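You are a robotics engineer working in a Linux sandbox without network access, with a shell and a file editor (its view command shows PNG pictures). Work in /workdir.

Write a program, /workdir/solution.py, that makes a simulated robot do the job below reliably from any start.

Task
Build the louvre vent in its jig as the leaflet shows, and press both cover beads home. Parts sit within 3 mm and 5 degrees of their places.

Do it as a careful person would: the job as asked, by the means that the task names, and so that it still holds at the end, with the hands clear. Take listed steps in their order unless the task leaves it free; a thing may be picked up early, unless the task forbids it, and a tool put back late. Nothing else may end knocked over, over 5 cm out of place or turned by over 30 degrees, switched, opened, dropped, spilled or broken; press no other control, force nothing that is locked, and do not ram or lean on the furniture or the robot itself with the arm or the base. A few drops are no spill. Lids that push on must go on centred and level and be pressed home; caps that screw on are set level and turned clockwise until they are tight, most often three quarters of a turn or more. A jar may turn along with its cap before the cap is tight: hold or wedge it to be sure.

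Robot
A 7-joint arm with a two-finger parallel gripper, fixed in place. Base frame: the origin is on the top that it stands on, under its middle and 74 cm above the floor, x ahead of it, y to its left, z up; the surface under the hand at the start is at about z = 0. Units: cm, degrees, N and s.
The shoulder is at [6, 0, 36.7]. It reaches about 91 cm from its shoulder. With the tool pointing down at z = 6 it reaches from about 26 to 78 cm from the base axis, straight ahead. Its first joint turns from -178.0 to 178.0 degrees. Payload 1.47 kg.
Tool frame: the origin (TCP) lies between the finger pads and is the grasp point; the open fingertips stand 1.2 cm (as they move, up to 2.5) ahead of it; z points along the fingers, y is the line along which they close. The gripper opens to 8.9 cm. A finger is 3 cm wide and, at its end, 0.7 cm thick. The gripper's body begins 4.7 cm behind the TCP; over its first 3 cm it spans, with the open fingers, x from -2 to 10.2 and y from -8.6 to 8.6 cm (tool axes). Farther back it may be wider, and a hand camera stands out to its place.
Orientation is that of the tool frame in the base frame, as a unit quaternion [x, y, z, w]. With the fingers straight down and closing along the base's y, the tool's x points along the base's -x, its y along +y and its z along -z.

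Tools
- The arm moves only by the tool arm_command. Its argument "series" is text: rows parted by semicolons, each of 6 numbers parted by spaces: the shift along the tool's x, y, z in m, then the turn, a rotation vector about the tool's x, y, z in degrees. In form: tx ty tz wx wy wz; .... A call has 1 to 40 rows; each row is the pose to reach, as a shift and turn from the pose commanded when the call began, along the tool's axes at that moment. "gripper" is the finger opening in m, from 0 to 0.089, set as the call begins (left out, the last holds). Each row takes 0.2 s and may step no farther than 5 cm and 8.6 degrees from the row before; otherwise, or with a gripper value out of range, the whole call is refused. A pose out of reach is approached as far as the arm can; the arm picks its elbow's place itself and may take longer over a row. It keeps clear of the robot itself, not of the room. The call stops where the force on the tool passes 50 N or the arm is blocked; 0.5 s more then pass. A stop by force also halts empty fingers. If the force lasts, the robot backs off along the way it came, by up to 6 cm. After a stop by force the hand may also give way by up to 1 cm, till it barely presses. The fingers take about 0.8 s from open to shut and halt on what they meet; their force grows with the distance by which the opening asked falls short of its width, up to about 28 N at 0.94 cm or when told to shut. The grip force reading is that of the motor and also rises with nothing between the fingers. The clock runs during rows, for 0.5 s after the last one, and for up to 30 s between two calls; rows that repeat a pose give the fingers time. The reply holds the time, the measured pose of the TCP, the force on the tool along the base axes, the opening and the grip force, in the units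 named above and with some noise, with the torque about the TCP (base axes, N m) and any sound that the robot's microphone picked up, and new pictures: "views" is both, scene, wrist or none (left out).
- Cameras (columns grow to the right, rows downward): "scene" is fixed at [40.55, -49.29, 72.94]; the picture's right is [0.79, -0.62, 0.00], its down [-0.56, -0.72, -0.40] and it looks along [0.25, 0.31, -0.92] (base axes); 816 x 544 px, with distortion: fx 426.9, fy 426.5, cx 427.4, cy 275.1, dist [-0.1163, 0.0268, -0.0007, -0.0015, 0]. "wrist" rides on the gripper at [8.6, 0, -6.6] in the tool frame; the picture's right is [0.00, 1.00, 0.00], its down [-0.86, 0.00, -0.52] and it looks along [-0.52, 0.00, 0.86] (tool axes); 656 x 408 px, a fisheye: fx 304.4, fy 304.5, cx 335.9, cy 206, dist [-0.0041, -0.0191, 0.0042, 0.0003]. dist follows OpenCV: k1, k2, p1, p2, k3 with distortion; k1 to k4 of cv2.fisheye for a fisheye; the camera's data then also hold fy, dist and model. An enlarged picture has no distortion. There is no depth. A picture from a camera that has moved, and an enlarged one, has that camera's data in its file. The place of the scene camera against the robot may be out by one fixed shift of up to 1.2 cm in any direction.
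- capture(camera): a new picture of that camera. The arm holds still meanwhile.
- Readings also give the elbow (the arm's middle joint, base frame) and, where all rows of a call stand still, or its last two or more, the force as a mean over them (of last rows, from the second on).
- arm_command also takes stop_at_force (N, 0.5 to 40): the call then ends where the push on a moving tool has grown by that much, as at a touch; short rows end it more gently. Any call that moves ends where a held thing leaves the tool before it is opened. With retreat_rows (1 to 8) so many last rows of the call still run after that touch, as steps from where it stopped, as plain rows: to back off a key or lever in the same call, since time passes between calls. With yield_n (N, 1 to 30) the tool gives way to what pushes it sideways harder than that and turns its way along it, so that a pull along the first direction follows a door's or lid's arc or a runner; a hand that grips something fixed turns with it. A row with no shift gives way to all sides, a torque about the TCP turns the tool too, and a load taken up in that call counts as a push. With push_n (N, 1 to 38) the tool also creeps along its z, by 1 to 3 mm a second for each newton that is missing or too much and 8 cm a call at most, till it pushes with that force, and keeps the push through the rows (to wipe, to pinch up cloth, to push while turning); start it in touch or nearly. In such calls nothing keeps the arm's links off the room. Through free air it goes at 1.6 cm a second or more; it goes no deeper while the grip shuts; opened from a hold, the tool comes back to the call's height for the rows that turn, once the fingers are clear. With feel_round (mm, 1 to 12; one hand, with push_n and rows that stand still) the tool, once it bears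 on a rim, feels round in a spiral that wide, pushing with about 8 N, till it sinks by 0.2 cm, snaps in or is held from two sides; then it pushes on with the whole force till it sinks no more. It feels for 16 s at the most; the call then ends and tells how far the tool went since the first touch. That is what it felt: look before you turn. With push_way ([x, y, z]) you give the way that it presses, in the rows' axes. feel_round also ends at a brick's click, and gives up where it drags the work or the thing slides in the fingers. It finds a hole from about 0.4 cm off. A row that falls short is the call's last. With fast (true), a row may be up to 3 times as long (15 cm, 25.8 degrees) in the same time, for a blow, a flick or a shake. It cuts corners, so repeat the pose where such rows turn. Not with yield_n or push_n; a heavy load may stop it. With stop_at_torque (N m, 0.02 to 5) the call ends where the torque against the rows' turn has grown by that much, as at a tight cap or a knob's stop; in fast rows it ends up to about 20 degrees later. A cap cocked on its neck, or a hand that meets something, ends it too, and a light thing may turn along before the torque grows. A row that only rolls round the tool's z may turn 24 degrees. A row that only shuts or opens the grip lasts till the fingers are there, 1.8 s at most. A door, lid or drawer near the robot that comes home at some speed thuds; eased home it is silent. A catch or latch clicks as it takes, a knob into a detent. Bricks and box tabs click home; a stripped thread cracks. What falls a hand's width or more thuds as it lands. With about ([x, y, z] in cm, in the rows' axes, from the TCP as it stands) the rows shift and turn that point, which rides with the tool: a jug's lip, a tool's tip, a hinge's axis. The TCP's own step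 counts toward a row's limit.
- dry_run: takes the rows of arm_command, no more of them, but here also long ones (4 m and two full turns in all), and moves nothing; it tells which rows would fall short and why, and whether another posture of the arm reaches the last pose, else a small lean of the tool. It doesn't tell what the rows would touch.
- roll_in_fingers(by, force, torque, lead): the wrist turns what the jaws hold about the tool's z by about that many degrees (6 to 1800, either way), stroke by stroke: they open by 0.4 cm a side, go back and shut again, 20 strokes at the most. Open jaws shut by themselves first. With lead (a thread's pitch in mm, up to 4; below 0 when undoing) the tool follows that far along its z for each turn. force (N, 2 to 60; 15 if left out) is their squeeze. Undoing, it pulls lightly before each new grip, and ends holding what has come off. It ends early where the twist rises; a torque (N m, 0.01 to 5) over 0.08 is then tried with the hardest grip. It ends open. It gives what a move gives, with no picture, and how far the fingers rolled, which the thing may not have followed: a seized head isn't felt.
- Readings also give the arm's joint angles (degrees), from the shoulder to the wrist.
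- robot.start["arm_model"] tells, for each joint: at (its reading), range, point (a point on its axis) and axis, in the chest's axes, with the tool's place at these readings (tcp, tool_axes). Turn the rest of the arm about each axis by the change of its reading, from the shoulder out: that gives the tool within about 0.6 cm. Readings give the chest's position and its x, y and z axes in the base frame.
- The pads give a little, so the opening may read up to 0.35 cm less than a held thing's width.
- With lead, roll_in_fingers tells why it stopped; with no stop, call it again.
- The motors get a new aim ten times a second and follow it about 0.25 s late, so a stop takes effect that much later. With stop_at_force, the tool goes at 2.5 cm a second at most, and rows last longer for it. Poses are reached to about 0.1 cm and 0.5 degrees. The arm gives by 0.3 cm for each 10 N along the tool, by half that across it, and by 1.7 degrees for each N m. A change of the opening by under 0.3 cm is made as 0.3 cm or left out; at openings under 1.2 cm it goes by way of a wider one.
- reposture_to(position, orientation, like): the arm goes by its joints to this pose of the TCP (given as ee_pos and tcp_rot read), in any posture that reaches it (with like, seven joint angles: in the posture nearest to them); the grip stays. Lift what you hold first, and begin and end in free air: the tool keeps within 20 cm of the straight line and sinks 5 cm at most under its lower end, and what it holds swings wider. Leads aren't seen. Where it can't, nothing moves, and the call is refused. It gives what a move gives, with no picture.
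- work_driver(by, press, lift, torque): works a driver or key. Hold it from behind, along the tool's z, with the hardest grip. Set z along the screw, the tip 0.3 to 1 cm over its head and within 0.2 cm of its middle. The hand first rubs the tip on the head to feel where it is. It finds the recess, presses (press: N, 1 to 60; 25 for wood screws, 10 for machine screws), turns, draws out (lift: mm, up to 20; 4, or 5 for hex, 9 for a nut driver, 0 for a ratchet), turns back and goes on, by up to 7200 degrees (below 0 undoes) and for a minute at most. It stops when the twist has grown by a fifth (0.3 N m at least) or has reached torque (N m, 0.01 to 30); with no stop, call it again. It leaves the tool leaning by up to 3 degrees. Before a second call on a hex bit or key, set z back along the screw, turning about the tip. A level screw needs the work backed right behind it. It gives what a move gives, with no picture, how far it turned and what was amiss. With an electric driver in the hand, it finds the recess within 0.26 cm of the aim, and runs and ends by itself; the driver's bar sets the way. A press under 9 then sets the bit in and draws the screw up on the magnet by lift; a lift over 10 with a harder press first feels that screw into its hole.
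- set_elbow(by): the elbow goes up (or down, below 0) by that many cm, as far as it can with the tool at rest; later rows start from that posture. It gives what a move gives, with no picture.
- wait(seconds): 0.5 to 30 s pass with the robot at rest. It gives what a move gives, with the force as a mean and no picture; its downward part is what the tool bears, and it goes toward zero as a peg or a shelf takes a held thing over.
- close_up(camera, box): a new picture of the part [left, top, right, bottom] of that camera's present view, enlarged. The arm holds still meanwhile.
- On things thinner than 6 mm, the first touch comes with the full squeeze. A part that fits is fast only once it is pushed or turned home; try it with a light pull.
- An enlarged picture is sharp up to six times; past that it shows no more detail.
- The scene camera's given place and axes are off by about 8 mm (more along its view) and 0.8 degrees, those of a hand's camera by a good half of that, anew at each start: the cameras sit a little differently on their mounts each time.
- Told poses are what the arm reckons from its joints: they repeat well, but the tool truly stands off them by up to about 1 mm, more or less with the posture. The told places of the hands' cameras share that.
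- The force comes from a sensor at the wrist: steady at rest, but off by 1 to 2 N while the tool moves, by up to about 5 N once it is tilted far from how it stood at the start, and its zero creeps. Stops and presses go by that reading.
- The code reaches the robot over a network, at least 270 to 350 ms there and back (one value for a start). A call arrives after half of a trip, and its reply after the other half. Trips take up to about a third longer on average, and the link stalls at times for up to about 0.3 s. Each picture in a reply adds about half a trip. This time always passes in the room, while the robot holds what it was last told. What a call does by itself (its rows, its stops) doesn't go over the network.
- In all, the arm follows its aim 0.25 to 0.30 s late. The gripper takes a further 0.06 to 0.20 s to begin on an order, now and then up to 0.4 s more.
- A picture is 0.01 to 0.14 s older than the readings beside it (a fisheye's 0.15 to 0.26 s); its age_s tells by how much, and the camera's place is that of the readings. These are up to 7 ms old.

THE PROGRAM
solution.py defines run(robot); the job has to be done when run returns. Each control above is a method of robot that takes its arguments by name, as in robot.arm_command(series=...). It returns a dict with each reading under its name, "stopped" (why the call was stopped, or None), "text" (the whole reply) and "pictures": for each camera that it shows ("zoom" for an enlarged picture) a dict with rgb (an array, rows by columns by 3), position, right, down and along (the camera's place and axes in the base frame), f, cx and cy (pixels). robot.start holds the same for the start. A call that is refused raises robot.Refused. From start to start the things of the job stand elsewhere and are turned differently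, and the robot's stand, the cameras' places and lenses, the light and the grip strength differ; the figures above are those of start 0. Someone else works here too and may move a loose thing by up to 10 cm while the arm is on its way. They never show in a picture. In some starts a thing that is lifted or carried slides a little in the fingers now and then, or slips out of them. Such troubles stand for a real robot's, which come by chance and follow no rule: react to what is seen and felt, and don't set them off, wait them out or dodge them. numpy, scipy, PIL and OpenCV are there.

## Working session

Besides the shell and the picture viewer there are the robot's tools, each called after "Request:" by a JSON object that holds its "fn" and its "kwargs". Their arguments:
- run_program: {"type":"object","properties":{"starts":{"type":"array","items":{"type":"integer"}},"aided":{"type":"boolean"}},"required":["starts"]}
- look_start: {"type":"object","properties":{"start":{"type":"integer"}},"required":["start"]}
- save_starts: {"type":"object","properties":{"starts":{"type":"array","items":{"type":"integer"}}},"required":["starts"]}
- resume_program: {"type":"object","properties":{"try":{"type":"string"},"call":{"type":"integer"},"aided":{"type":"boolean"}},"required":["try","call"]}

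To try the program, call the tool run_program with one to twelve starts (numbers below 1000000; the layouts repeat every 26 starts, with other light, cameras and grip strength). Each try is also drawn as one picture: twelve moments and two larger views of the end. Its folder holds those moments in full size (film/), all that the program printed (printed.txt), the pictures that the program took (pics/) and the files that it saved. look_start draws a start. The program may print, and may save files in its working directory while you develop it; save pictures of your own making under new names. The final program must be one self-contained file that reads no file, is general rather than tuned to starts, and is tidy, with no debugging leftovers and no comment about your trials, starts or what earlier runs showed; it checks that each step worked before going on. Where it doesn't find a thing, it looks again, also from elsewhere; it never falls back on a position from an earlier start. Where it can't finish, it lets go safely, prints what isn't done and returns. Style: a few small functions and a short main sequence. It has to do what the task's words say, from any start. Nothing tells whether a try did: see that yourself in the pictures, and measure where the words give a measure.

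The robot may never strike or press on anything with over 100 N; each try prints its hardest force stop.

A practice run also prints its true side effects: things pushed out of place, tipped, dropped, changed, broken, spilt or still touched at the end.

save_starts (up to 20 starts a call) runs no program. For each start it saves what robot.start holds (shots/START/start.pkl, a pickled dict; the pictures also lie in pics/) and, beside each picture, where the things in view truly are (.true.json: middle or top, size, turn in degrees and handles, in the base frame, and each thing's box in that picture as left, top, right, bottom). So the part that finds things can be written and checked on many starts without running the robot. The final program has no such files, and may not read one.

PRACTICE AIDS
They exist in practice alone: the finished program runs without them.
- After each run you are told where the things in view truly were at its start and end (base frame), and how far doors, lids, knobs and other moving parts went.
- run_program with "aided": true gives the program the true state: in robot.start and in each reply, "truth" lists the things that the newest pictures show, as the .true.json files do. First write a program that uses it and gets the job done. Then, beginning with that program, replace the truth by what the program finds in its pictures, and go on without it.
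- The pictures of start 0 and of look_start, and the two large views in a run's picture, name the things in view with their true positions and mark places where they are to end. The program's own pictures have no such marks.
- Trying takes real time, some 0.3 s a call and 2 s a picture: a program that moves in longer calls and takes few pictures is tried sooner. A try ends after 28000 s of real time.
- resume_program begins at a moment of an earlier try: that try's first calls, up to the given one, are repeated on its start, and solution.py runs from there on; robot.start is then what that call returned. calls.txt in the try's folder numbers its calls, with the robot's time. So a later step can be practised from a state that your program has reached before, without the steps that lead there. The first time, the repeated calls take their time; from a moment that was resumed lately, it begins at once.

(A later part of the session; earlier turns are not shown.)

```bash
cd /workdir && sed -n 1120,1420p solution.py
```

```text
def end_place(sides, x):
    return Place(spanning(sides, x, 0) @ turn(z=90), sides, [shift(z=z) for z in (4.3, 3.2, 0)], 0.4 * UP, 0.04)


def slat_place(sides, x):
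    """Beside the right end there is no room for the fingers, so that slat is let go early."""
    pose = spanning(sides, x, -1.83) @ turn(y=LEAN) @ shift(z=2) @ turn(z=90)
    return Place(pose, sides, [shift(z=z) for z in (5.1, 4, 2.9 if x == SEATS[0] else 0.1)], 0.4 * UP)


def bead_place(side):
    way = [shift(z=z) for z in (1.05, 0.5, 0.3)]
    return Place(side.pose @ shift(z=1), [side], way, 4.5 * hand_of(side) * side.pose[:3, 1])


# ---------------------------------------------------------------- planning

# For each kind of part: how deep the fingers may reach down it, and where along it (toward
# the camera) they may take it. The best comes first.
GRIPS = {"side": ((2.4, 1.7), (0, -3, 3, -6, 6)), "end": ((2.4, 1.7), (1, -1, 3.5, -3.5)),
         "slat": ((1.55, 1.1), (1, -1, 3, -3, 4.5, -4.5)), "bead": ((1.1, 0.75), (PEG, 7.5, 0, -PEG, -7.5))}
PITCHES = range(-45, 46, 15)
PADS = 1.8 * UP  # in the tool's frame
CARRY_HEIGHT = 9.5


def sine(angle):
    return abs(np.sin(np.radians(angle)))


def chance(arm, part, most=5):
    """The more tries a part has taken, the more chance has a say, so that a bad choice is not repeated."""
    return arm.random.uniform(0, min(most, part.tries / 2))


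def upper_face(part):
    """Which of the long faces is up; a bead that leans on its pegs counts as lying on its edge."""
    return max((0, 1, -1, 2), key=lambda k: (part.pose @ face(part.shape, k)[0])[2, 2] + 0.25 * (k % 2))


def symmetries(shape):
    """The turns after which a part fits its place as before."""
    spins = EITHER_WAY[:1 if shape.name == "side" else 2]
    return spins + [spin @ rolled(shape, 180) for spin in spins if shape in (END, SLAT)]


class Hold:
    """A way to hold a part from one of its faces.

    `reach` and `grasp` are the tool's poses in the part's frame before and after the fingers shut.
    `bite` tells how much of the part they get, `doubt` how far it may shift as they do.
    """

    def __init__(self, shape, quarters, flip, depth, along, pitch, lean, spin):
        depths, places = GRIPS[shape.name]
        frame, self.width, height = face(shape, quarters)
        self.penalty = (abs(along - places[0]) / 4 + (pitch / (15 if height < 1.5 else 25)) ** 2
                        + abs(lean) / 8 + 1.5 * (depth < depths[0]))
        self.margin = 0.2 if height > 0.8 else -0.05
        depth -= (1.5 if height < 1.5 else 0.5) * sine(pitch)
        if quarters:
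            depth = min(depth + 0.3, height - max(0.08, self.margin + 0.05) - 1.5 * sine(pitch))
        tip = frame @ turn(z=flip) @ shift(along, 0, -depth)
        tool = DOWN @ turn(y=pitch) @ shift(z=-fingertip(self.width))
        in_slot = shape is SLAT and not quarters  # there it tilts till it lies flat on the pads
        pivot = (3.4 - depth) * in_slot
        self.reach = spin @ tip @ shift(z=-pivot) @ turn(x=lean) @ shift(z=pivot) @ tool
        self.grasp = tip @ turn(x=0 if in_slot else lean / 2) @ tool
        self.slack, self.bite = (depth + pivot) * sine(lean), depth + sine(pitch) - self.width / 2 * sine(lean)
        self.back = apply(turn(y=-pitch), -UP)
        doubt = abs(lean) * (not in_slot) * np.array([0, 0.015, 0.01, 0.35, 0, 0])
        self.doubt, self.axes = doubt, [0, 2, 1, 3, 5, 4] if quarters % 2 else list(range(6))

    def withdrawn(self, tool, distance):
        """The tool's pose drawn back from the face."""
        return tool @ shift(*distance * self.back)

    def sunk(self, held):
        """How much deeper than planned the part lies between the pads, at this pose in the tool's frame."""
        return self.back @ (apply(held @ self.grasp, PADS) - PADS)


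def holds(part, quarters, leans, spins):
    """The holds on a face that get enough of the part, and come neither from below nor lying over."""
    depths, places = GRIPS[part.name]
    if part.shape is BEAD and quarters:  # clear of its pegs, and also by an end that will overhang its perch
        places = (7.5, 0, -7.5, 10.7, -10.7)
    choices = [Hold(part.shape, quarters, *choice)
               for choice in product((0, 180), depths, places, PITCHES, leans, spins)]
    return [hold for hold in choices for upward in [part.pose[2] @ hold.reach]
            if hold.bite > 0.25 and abs(upward[1]) < 0.85 and upward[2] < 0.1]


def raised(pose, part):
    """The part's pose lifted to the carrying height."""
    return shift(z=max(0, CARRY_HEIGHT - part.corners(pose)[:, 2].min())) @ pose


def exits(scene, part):
    """A few ways for a part from where it lies to the carrying height.

    It comes free where it scrapes least, straight up or along one of its own axes; then it may go out sideways.
    A slat that may be in a groove is drawn out along that.
    """
    points, boxes, groove = skin(part.shape.boxes, 0.5), scene.boxes(part), scene.jig @ turn(y=LEAN)

    def scrape(way, margin):
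        gaps = distances(np.array([apply(pose, points) for pose in path(way, 0.7)]), boxes)
        return np.maximum(margin - gaps, 0).sum(1).max()

    axes = [axis for axis in (*part.pose[:3, :3].T, *-part.pose[:3, :3].T) if 0.15 < axis[2] < 0.98]
    lows = [shift(*step) @ part.pose for step in [2.1 * UP] + [far * axis for far in (2.1, 4) for axis in axes]]
    in_vent = norm(part.middle() - scene.jig[:3, 3]) < 12
    if part.shape is SLAT and in_vent and abs(part.pose[:3, 1] @ groove[:3, 0]) > 0.95:
        lows = [shift(*4.5 * groove[:3, 2]) @ part.pose]
    low = min(lows, key=lambda low: scrape([part.pose, low], 0) + scrape([low], 0.3) / 3 + (low is not lows[0]))
    outs = [shift(*apply(turn(z=heading(low) + angle), [distance, 0, 0])) @ low
            for distance, angle in [(0, 0), *product((3, 6, 9, 13), range(0, 360, 45))]]
    ways, least = ([part.pose, low, out, raised(out, part)] for out in outs), scrape([low], 0.3)
    return list(islice((way for way in ways if scrape(way[1:], 0.3) <= least + 0.1), 4))


def free(poses, boxes, opening, margin):
    return all(clearance(apply(pose, hand_skin(round(opening, 1))), boxes) >= margin for pose in poses)


def passable(arm, way, postures, boxes, opening, margin):
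    """The arm's posture at the end of a way of the tool, or None if it cannot go that way."""
    if free(path(way), boxes, opening, margin) and free(path(way), STAND[:4], opening, 0.99):
        for posture in postures:
            followed = arm.kinematics.follow(posture, path(way))
            if followed is not None and arm.limb_room(followed, boxes).min() > 0.5:
                return followed[-1]


class Plan:
    """How to take a part, and the way on which it is put down again.

    `entries` are the ways to choose from, each a list of the part's poses, with a penalty.
    """

    def __init__(self, arm, scene, part, choices, entries):
        self.arm, self.part, self.boxes = arm, part, scene.boxes(part)
        self.exits = exits(scene, part)
        if choices and entries and self.exits:
            postures, costs = arm.kinematics.postures([part.pose @ hold.reach for hold in choices])
            costs = costs[:, 0] + [hold.penalty + chance(arm, part, 1.5) for hold in choices]
            if len(entries) == 1:
                costs += arm.kinematics.postures([entries[0][0][-1] @ hold.grasp for hold in choices])[1][:, 0]
            for k in np.argsort(costs)[:np.isfinite(costs).sum()]:
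                self.hold = choices[k]
                if self.can_pick(postures[k]) and self.can_place(entries):
                    return
        raise NoWay("there is no way to take it from where it lies")

    def can_pick(self, postures):
        arm, hold, tool = self.arm, self.hold, self.part.pose @ self.hold.reach
        if clearance(apply(inv(hold.grasp), skin(self.part.shape.boxes, 1)), BODY) < 0.6:
            return False
        for gap in (0.7, 0.35):
            self.opening, way = hold.width + 2 * (gap + hold.slack), [tool, hold.withdrawn(tool, 8)]
            self.pick_posture = passable(arm, way, postures, self.boxes, self.opening, hold.margin)
            for way in self.exits if self.pick_posture is not None else []:
                self.exit = [pose @ hold.reach for pose in way]
                if passable(arm, self.exit, [self.pick_posture], self.boxes, hold.width, hold.margin) is not None:
                    return True
        return False

    def can_place(self, entries):
        arm, grasp, opening = self.arm, self.hold.grasp, self.hold.width + 0.7
        entries = [(entry, penalty) for entry, penalty in entries if free([entry[-1] @ grasp], self.boxes, opening, 0)]
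        if entries:
            postures, costs = arm.kinematics.postures([entry[-1] @ grasp for entry, _ in entries])
            costs = costs[:, 0] + [penalty + chance(arm, self.part) for _, penalty in entries]
            for k in np.argsort(costs)[:np.isfinite(costs).sum()]:
                self.entry = [raised(entries[k][0][0], self.part), *entries[k][0]]
                way = [pose @ grasp for pose in self.entry[::-1]]
                way.insert(0, self.hold.withdrawn(way[0], 8))
                self.place_posture = passable(arm, way, postures[k], self.boxes, opening, 0)
                if self.place_posture is not None:
                    return True
        return False


def plan_to_place(arm, scene, part, place):
    """A plan that takes a part by its top straight to its place."""
    leans = (0, -7, 7, -13, 13) if part.shape is SLAT else (0,)
    choices = [] if part.shape is BEAD and upper_face(part) else holds(part, 0, leans, symmetries(part.shape))
    return Plan(arm, scene, part, choices, [(place.entry(), 0)])


def perches(scene, part, length, width):
    """Where a part may be put down for a new grip: frames under the middle of a free patch of this size.

    A slat goes in the rack. A bead needs room for its pegs: it goes on the vent's ends, on its sides or on the rests.
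    """
    patch = skin([box(-length / 2, length / 2, -width / 2, width / 2, 0.2, 14)], 1)
    if part.shape is SLAT:
        patch, play = skin([box(-length / 2, length / 2, -1, 1, 1.4, 14)], 0.5), (12.4 - length) / 2
        frames = [scene.jig @ slot @ shift(along)
                  for slot in SLOTS for along in ((-play, 0, play) if play > 0 else (0,))]
    elif part.shape is BEAD:
        slope = 4 * any(bead.state == "built in" for bead in scene.named("bead"))
        frames = [shift(-0.3, across, 4.8) for across in (-2.5, 0, 2.5)]
        frames += [shift(at, 8.2, 4.8) @ turn(x=-slope) @ shift(y=across - 8.2) @ turn(z=90)
                   for at in (-8.8, *SEATS - 0.3) for across in (-4.3, -2, 0, 2, 4.3)]
        frames += [shift(at, 5, 1.1) @ turn(z=90) for at in (-38.5, -36.5, -34.5)]
        frames = [scene.jig @ frame for frame in frames if norm((scene.jig @ frame)[:2, 3] - SHOULDER) < 60]
    else:
        frames = [shift(*SHOULDER) @ turn(z=bearing) @ shift(reach) @ turn(z=yaw) for bearing, reach, yaw
                  in product(range(-100, 101, 10), (30, 38, 46, 54), range(0, 180, 90 if length > width else 45))]
        frames = [frame for frame in frames if scene.on_bench(apply(frame, patch), 3).all()]
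    boxes = scene.boxes(part)
    return [frame @ spin for frame in frames if clearance(apply(frame, patch), boxes) > 0 for spin in EITHER_WAY]


def descent(pose, penalty, scene):
    return [shift(z=1.6) @ pose, pose], penalty + norm(pose[:2, 3] - scene.jig[:2, 3]) / 40


def plan_to_perch(arm, scene, part):
    """A plan that puts a part down upright within easy reach.

    A bead that has rolled over is turned back by a quarter at a time. It is let go leaning on an edge,
    so little that it settles on the face beside it.
    """
    bead = part.shape is BEAD
    up, entries = upper_face(part) * bead, []
    frames = perches(scene, part, *part.shape.size[:2] + ((0, 1.8) if bead else (2, 7)))
    for quarters in (1, -1) if up == 2 else (0,):
        frame, width, depth = face(part.shape, quarters)
        tipping = np.degrees(np.arctan2(width, depth))
        for perch, share in product(frames, (-0.75, -0.55, 0.55, 0.75) if up else (0,)):
            edge = np.copysign(width / 2, share)
            pose = perch @ shift(y=-edge) @ turn(x=share * tipping) @ shift(0, edge, depth) @ inv(frame)
            entries.append(descent(pose, abs(share) * 3, scene))
    return Plan(arm, scene, part, holds(part, up, range(-24, 25, 8), symmetries(part.shape)[::2]), entries)


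def plan_to_stand(arm, scene, part):
    """A plan that stands a fallen part on its end, with its top face turned where the hand can take it."""
    (length, _, height), patch = part.shape.size, 4 if part.shape is SLAT else 14
    frames = sorted(perches(scene, part, patch, patch), key=lambda frame: norm(frame[:2, 3] - scene.jig[:2, 3]))[:300]
    if not frames or part.shape is BEAD:
        raise NoWay("it cannot be stood on its end")
    regrip, costs = shift(z=length / 2 + 3.5) @ turn(y=60) @ DOWN @ turn(z=180), 0
    for back in (0, 10):
        postures, cost = arm.kinematics.postures([frame @ shift(back) @ regrip for frame in frames])
        costs += np.minimum(cost[:, 0], 5) + 5 * (arm.room(postures[:, 0], scene.boxes(part)) < 1.5)
    entries = [descent(frames[k] @ shift(z=length / 2) @ turn(y=90) @ spin @ shift(z=height / 2), costs[k], scene)
               for k in np.argsort(costs)[:100] for spin in EITHER_WAY]
    return Plan(arm, scene, part, holds(part, upper_face(part), (0, -10, 10), EITHER_WAY[:1]), entries)


def slides(scene, part):
    """Shifts of a part on the level, each with a penalty: the best are free and lead to a roomy, handy spot."""
    points, boxes = skin(part.boxes(), 1) + 0.25 * UP, scene.boxes(part)
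    around = part.middle() + skin([box(-7, 7, -7, 7, 0.3, 12)], 2)
    tight, by_card = min(0, clearance(points, boxes)) - 0.1, min(0.5, clearance(points, scene.card) - 0.05)
    for distance, angle in product((4, 8, 13), range(0, 360, 30)):
        way = apply(turn(z=heading(part.pose) + angle), [distance, 0, 0])
        swept = points + np.linspace(0, 1, 2 * distance)[:, None, None] * way
        if clearance(swept, scene.card) >= by_card and scene.on_bench(part.middle() + way, 10):
            blocked = distances(swept, boxes).min(1) < tight
            crowded = (distances(around + way, boxes) < 0).mean() + (distances(swept[-1] + UP, boxes) < 1).mean()
            remote = abs(norm((part.middle() + way)[:2] - SHOULDER) - 42)
            yield shift(*way), 30 * np.maximum.accumulate(blocked).mean() + 20 * crowded + remote / 4


def plan_to_drag(arm, scene, part):
    """How to drag a part that cannot be gripped: the tool's pose with the fingertips on it, a posture and the shift."""
    top, boxes = part.pose @ face(part.shape, upper_face(part))[0], scene.boxes(part)
    goals, penalties = [], []
    for along, yaw, pitch in product((-0.38, -0.2, 0, 0.2, 0.38), range(0, 360, 30), range(-60, 61, 15)):
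        spot = shift(*apply(top, [along * part.shape.size[0], 0, 0])) @ turn(z=yaw)
        goals.append(spot @ DOWN @ turn(y=pitch) @ shift(1.5 * np.sign(pitch), 0, -fingertip(0)))
        penalties.append((pitch / 30) ** 2 + 2 * abs(along) + chance(arm, part))
    choices = sorted(slides(scene, part), key=lambda choice: choice[1] + chance(arm, part))[:6]
    for k, posture in arm.ranked(goals, penalties):
        for slide, _ in choices:
            way = [goals[k] @ shift(z=-7), goals[k], slide @ goals[k], slide @ goals[k] @ shift(z=-7)]
            start = passable(arm, way[::-1], [posture], boxes, 0, 0.1)
            if start is not None:
                return goals[k], start, slide
    raise NoWay("there is no way to take it from where it lies")


# ---------------------------------------------------------------- handling the parts

IN_HAND = np.array([0.12, 0.08, 0.08, 0.15, 0.4, 0.25])
SLIDING = np.array([0.4, 0.08, 0.4, 0.2, 3, 0.25])
TWISTING = np.array([0.12, 0.08, 0.06, 3, 3, 0.25])
IN_PLACE = np.array([0.12, 0.12, 0.12, 0.2, 0.2, 0.2])
IN_GROOVES = np.array([0.1, 0.12, 0.12, 0.3, 2, 0.2])
# Where a part catches, the aim is varied by these multiples of its play: along, across and in its heading.
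DITHER = np.array([(0, 0, 0), (0, 0, 0), (-1, 0, 0), (1, 0, 0), (0, 1, 0), (0, -1, 0), (0, 0, 6), (0, 0, -6),
                   (1.5, 1, 0), (-1.5, -1, 0), (1.5, -1, 0), (-1.5, 1, 0), (0, 2, 0), (0, -2, 0)])


class Fitter:
```

```bash
cd /workdir && sed -n 1420,1712p solution.py
```

```text
class Fitter:
    """Takes parts and puts them in their places. `held` is the part's pose in the hand, while there is one."""

    def __init__(self, arm, scene):
        self.arm, self.scene = arm, scene
        self.plan = self.held = None

    def build_in(self, parts, place_for):
        """Brings one of the parts to its place. After a mishap it looks for the part and begins anew."""
        snaps = self.arm.snaps
        for _ in range(20):
            part = min((part for part in parts if part.state != "built in"),
                       key=lambda part: part.dead_ends + part.tries // 6)
            try:
                self.let_go()
                if part.state == "loose":
                    self.scene.locate(part)
                self.bring(part, place_for(part))
            except Trouble as trouble:
                print(f"Mishap with a part ({part.name}): {trouble}.")
                part.state = "built in" if part.shape is BEAD and self.arm.snaps > snaps else "loose"
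                part.dead_ends += isinstance(trouble, NoWay)
            if part.state == "built in":
                return
            part.tries += 1
        raise Trouble(f"a part ({part.name}) could not be put in its place")

    def bring(self, part, place):
        """Puts a part in its place or, if it cannot be taken for that, down for a better grip."""
        try:
            plan = plan_to_place(self.arm, self.scene, part, place)
        except NoWay:
            return self.regrip(part)
        snaps = self.arm.snaps
        self.pick(plan)
        self.insert(place)
        self.settle(part, place)
        if part.shape is BEAD:
            self.press_home(part, snaps)
        part.state = "built in"

    def regrip(self, part):
        """Gets a part into a better position: upright, or else on its end, or at least to where there is room."""
        for planner in (plan_to_perch, plan_to_stand):
            with suppress(NoWay):
                self.pick(planner(self.arm, self.scene, part))
                self.put_down()
                part.state = "parked" if planner is plan_to_stand and part.shape is not SLAT else "loose"
                return
        self.drag(part)

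    def drag(self, part):
        arm, (goal, posture, slide) = self.arm, plan_to_drag(self.arm, self.scene, part)
        arm.grip(0)
        arm.travel(goal @ shift(z=-7), posture, self.scene.boxes())
        arm.touch([shift(z=0.6) @ goal, shift(z=-0.4) @ goal], 4)
        start = shift(z=-GIVE * 7) @ arm.aim
        arm.move(start)
        arm.touch([slide @ start], 12, 0.5)
        part.pose, part.state = arm.aim @ inv(start) @ part.pose, "loose"
        arm.line([shift(z=1) @ arm.aim, arm.aim @ shift(z=-7)])

    def pick(self, plan):
        arm, scene, part, hold = self.arm, self.scene, plan.part, plan.hold
        arm.grip(plan.opening)
        arm.travel(hold.withdrawn(part.pose @ hold.reach, 8), plan.pick_posture, scene.boxes())
        scene.confirm(part)
        goal, self.plan = part.pose @ hold.reach, plan
        if arm.touch([hold.withdrawn(goal, 4), goal], spacing=0.5) > 0.3:
            arm.move(hold.withdrawn(arm.aim, 5))
            raise Trouble("the fingers met something on their way down")
        arm.grip(0)
        self.held = inv(hold.grasp)
        if not -0.45 < arm.opening - hold.width < 0.15 + hold.slack:
            self.release()
            raise Trouble("the fingers did not close on it")
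        arm.load = moved(self.held, part.shape.boxes)
        plan.exit = [shift(*(goal - plan.exit[0])[:3, 3]) @ pose for pose in plan.exit]
        arm.move(*plan.exit[1:])

    def holding(self):
        return self.held is not None and self.arm.opening > self.plan.hold.width - 0.45

    def check_grip(self):
        self.arm.rest()
        if not self.holding():
            raise Trouble("it has slipped out of the fingers")

    def carry(self):
        """Takes the held part to the beginning of its way down."""
        arm, plan = self.arm, self.plan
        self.check_grip()
        arm.travel(plan.entry[0] @ plan.hold.grasp, plan.place_posture, self.scene.boxes(plan.part))
        self.check_grip()

    def measure_held(self, views):
        """Finds how the part sits in the fingers. It may have slid, though hardly inward; a slat may have twisted."""
        shape, hold, tcp = self.plan.part.shape, self.plan.hold, self.arm.tcp
        cases = [(self.held, SLIDING)] + [(self.held, TWISTING), (inv(hold.grasp), TWISTING)] * (shape is SLAT)
        firm = fit(views, shape, tcp @ self.held, (IN_HAND + hold.doubt)[hold.axes])
        others = [refit(views, shape, tcp @ held, (spread + hold.doubt)[hold.axes], self.scene.bench)
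                  for held, spread in cases]
        pose, share = max(firm, *others, key=lambda found: found[1] + 0.022 * (found is firm)
                          - max(0, hold.sunk(inv(tcp) @ found[0]) - 0.15) / 2)
        if share < 0.5:
            raise Trouble("the picture does not show it clearly in the fingers")
        self.held = inv(tcp) @ pose

    def release(self):
        arm, plan = self.arm, self.plan
        plan.part.pose, arm.load, self.held = arm.tcp @ self.held, [], None
        arm.grip(max(arm.opening, plan.hold.width + plan.hold.slack) + 0.7)
        arm.line([plan.hold.withdrawn(arm.aim, 8)])

    def put_down(self):
        """Sets the held part on the perch of its plan."""
        arm = self.arm
        self.carry()
        self.measure_held([self.scene.look()])
        for miss in (0, 0.22, -0.22, 0.45, -0.45):
            above, down = (pose @ shift(y=miss) @ inv(self.held) for pose in self.plan.entry[1:])
            arm.touch([shift(z=0.5) @ above, above], spacing=0.5)
            short = arm.touch([shift(z=-0.6) @ down], 5 if self.plan.part.shape is SLAT else 3, 0.12)
            self.check_grip()
            if short < 1.2:
                return self.release()
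            arm.back_off(above)
        raise Trouble("it cannot be put down")

    def let_go(self):
        """Puts back what the hand holds, or else sets it down on the spot, and raises the hand."""
        arm, plan, height = self.arm, self.plan, 14.5
        if "passed its limit" in str(arm.stopped):  # it has met something unknown, and goes on above that
            height = max(height, arm.aim[2, 3] + 10)
        arm.rest()
        if self.holding():
            try:
                arm.move(shift(z=max(0, plan.entry[0][2, 3] - (arm.aim @ self.held)[2, 3])) @ arm.aim)
                arm.travel(plan.exit[-1], plan.pick_posture, self.scene.boxes(plan.part))
                arm.touch(plan.exit[-2::-1])
            except Trouble:
                arm.touch([shift(z=-plan.part.corners(arm.aim @ self.held)[:, 2].min()) @ arm.aim])
            self.release()
        elif self.held is not None:
            height = max(height, self.note_fall() + 10.5)
        if arm.aim[2, 3] < height - 0.5:
            arm.touch([shift(z=height - arm.aim[2, 3]) @ arm.aim], spacing=0.5)

    def note_fall(self):
        """Guesses where the part has landed, and gives the height of its top. Held on end, it may still stand."""
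        part, pose = self.plan.part, self.arm.tcp @ self.held
        if abs(pose[2, 0]) < 0.8:
            pose = shift(*pose[:2, 3]) @ turn(z=heading(pose))
        part.pose, self.arm.load, self.held = shift(z=-part.corners(pose)[:, 2].min()) @ pose, [], None
        return part.corners()[:, 2].max()

    def seat_seen(self, views, part, place, boxes):
        """The place as the views show it, from the parts that make it."""
        others = [b for other in self.scene.parts if other not in (part, *place.mates) for b in other.boxes()]
        return fit(views, joined(place.mates, place.pose), place.pose, IN_PLACE, others + boxes)

    def sight(self, place):
        """Looks at the held part and at its place from one spot; gives the place as seen."""
        arm, scene, part = self.arm, self.scene, self.plan.part
        self.check_grip()
        views = [scene.look()]
        if part.shape is END:
            views.append(scene.look(apply(arm.tcp @ self.held, rectangle(6.7, 2, 0))))
        self.measure_held(views)
        seat, share = self.seat_seen(views, part, place, moved(arm.tcp @ self.held, part.shape.boxes))
        if share < 0.5:
            raise Trouble("the picture does not show its place clearly")
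        return seat

    def insert(self, place):
        """Leads the held part into its place and lets it go; where it catches, it takes aim anew."""
        arm = self.arm
        self.carry()
        arm.move(place.entry()[0] @ inv(self.held))
        for x, y, yaw in place.play * DITHER:
            seat = self.sight(place) @ shift(x, y) @ turn(z=yaw)
            hover, mouth, *down = (seat @ step @ inv(self.held) for step in place.way)
            arm.move(self.plan.hold.withdrawn(hover, 0.3) @ turn(z=0.7), hover)
            depth, short = norm(difference(mouth, down[-1])[:3]), np.inf
            if arm.touch([mouth], 5, 0.15) < 0.18 and not arm.stopped:
                short = arm.touch(down, 15, 0.2)
            self.check_grip()
            if short < max(0.35, depth / 7):
                return self.release()
            arm.back_off(hover, place.entry()[0] @ inv(self.held))
            if self.plan.part.shape is SLAT and short < depth - 0.5:
                raise Trouble("it has stuck halfway and may have turned in the fingers")
        raise Trouble("it does not go in")

    def deviation(self, part, place):
        """How far a part that has been let go stands off its place."""
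        self.arm.rest()
        views, spread = [self.scene.look(part.corners(place.pose))], IN_PLACE
        if part.shape is SLAT:  # edge-on, it would hardly show that it stands askew
            views, spread = views + [self.scene.view(part.corners(place.pose), 14)], IN_GROOVES
        seat = self.seat_seen(views, part, place, moved(place.pose, part.shape.boxes))[0]
        fits = [fit(views, part.shape, seat @ shift(z=z), spread, self.scene.boxes(part))
                for z in np.arange(0, place.way[-1][2, 3] + 0.7, 0.45)]
        pose, share = max(fits, key=lambda found: found[1])
        off = difference(seat, pose)
        if share < 0.5 or abs(off[:2]).max() > 0.3:
            raise Trouble("it has not stayed in its place")
        return off[2]

    def settle(self, part, place):
        """Checks that a part is down in its place, and pushes it on if it has stopped short."""
        for force in (8, 14, 20, 26):
            proud = self.deviation(part, place)
            part.pose = place.pose
            if proud < (0.4 if part.shape is BEAD else 0.22):
                return
            if part.shape is BEAD:
                break
            self.push_on(place, proud, force)
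        raise Trouble("it does not go all the way down")

    def fingertips_over(self, spot, height):
        """Brings the shut fingertips above a spot on a part, or a little along it; gives the tool's pose on it."""
        arm, boxes, goals, penalties = self.arm, self.scene.boxes(), [], []
        for along, flip, pitch, lean in product((0, -3, 3), (0, 180), PITCHES, (0, -15, 15, -30, 30)):
            tip = spot @ shift(along, 0, 1.5 * sine(pitch) + 0.7 * sine(lean)) @ turn(z=flip)
            goals.append(tip @ turn(x=lean) @ DOWN @ turn(y=pitch) @ shift(z=-fingertip(0)))
            penalties.append((pitch / 20) ** 2 + abs(lean) / 6 + abs(along) * 1.5)
        arm.grip(0)
        for k, posture in arm.ranked([shift(z=height) @ goal for goal in goals], penalties):
            if arm.room(posture[None], boxes) > 1 and arm.kinematics.follow(posture, [goals[k]]) is not None:
                arm.travel(shift(z=height) @ goals[k], posture, boxes)
                return goals[k]
        raise Trouble("the fingertips cannot get there")

    def push_on(self, place, proud, force):
        """Pushes a part that stands proud along its way in, with the fingertips on its top."""
        arm, axis = self.arm, place.pose[:3, 2]
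        top = place.pose[:3, 3] + 0.3 * abs(place.pose[2, 1]) * UP
        goal = self.fingertips_over(shift(*top) @ turn(z=heading(place.pose)), proud + 4)
        arm.move(shift(*(proud + 0.3) * axis + 0.3 * UP) @ goal)
        arm.touch([shift(*proud * axis) @ goal, shift(*-0.2 * axis) @ goal], force, 0.15)
        arm.line([shift(z=9) @ arm.aim])
        arm.grip(3)

    def press_home(self, bead, snaps):
        """Presses a bead over both its pegs, harder each round, until it has been heard to snap."""
        arm = self.arm
        for deeper in (0, 0.15, 0.3):
            for x in (PEG, -PEG):
                goal = self.fingertips_over(bead.pose @ shift(x), 3)
                if not 0.12 < arm.touch([shift(z=-0.3) @ goal], 5) < 0.85:
                    raise Trouble("the fingertips do not feel it in its place")
                arm.press(38)
                if deeper:
                    arm.line([shift(z=-deeper) @ arm.aim], 0.05)
                arm.line([shift(z=3) @ goal])
            if arm.snaps > snaps:
                return
        raise Trouble("it has not snapped home")


# ---------------------------------------------------------------- the job

def build(scene, fitter):
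    """The leaflet's steps: the sides, the ends, the slats from right to left, the beads."""
    for _ in range(2):
        fitter.build_in(scene.named("side"), lambda side: side_place(Part(JIG, scene.jig), side))
    sides = sorted(scene.named("side"), key=hand_of, reverse=True)
    for x in (SOCKET, -SOCKET):
        fitter.build_in(scene.named("end"), lambda _: end_place(sides, x))
    for x in SEATS:
        fitter.build_in(scene.named("slat"), lambda _: slat_place(sides, x))
    for bead in scene.named("bead"):
        scene.locate(bead)
    beads = sorted(scene.named("bead"), key=lambda bead: bead.pose[2, 2])
    for side in sides:
        fitter.build_in(beads, lambda _: bead_place(side))


def run(robot):
    arm = Arm(robot)
    scene = Scene(robot, arm)
    fitter = Fitter(arm, scene)
    try:
        scene.survey()
        build(scene, fitter)
        print("The vent is built and both beads have snapped home.")
    except (Trouble, robot.Refused) as trouble:
        left = ", ".join(part.name for part in scene.parts if part.state != "built in")
        print(f"The vent is not finished: {trouble}. Not built in: {left}.")
    with suppress(Trouble, robot.Refused):
        fitter.let_go()
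```

```bash
cd /workdir && ls runs | sed 's/.*_start//' | sort -n | uniq | tr '\n' ' '; echo; cp solution.py dev/solution_plain_c13.py; md5sum solution.py
```

```text
0 1 2 3 4 5 6 7 8 9 10 11 12 13 14 15 16 19 20 21 23 24 25 26 29 30 35 39 40 42 47 49 51 52 55 56 61 66 69 70 73 74 75 78 81 82 87 91 92 94 99 101 103 105 106 109 112 114 115 119 121 122 126 130 131 132 133 134 135 136 137 138 139 140 141 142 143 144 145 146 147 148 149 150 151 152 153 154 155 156 157 
112c2acd5c0a9ee0930a22fed66b6ddd  solution.py
```

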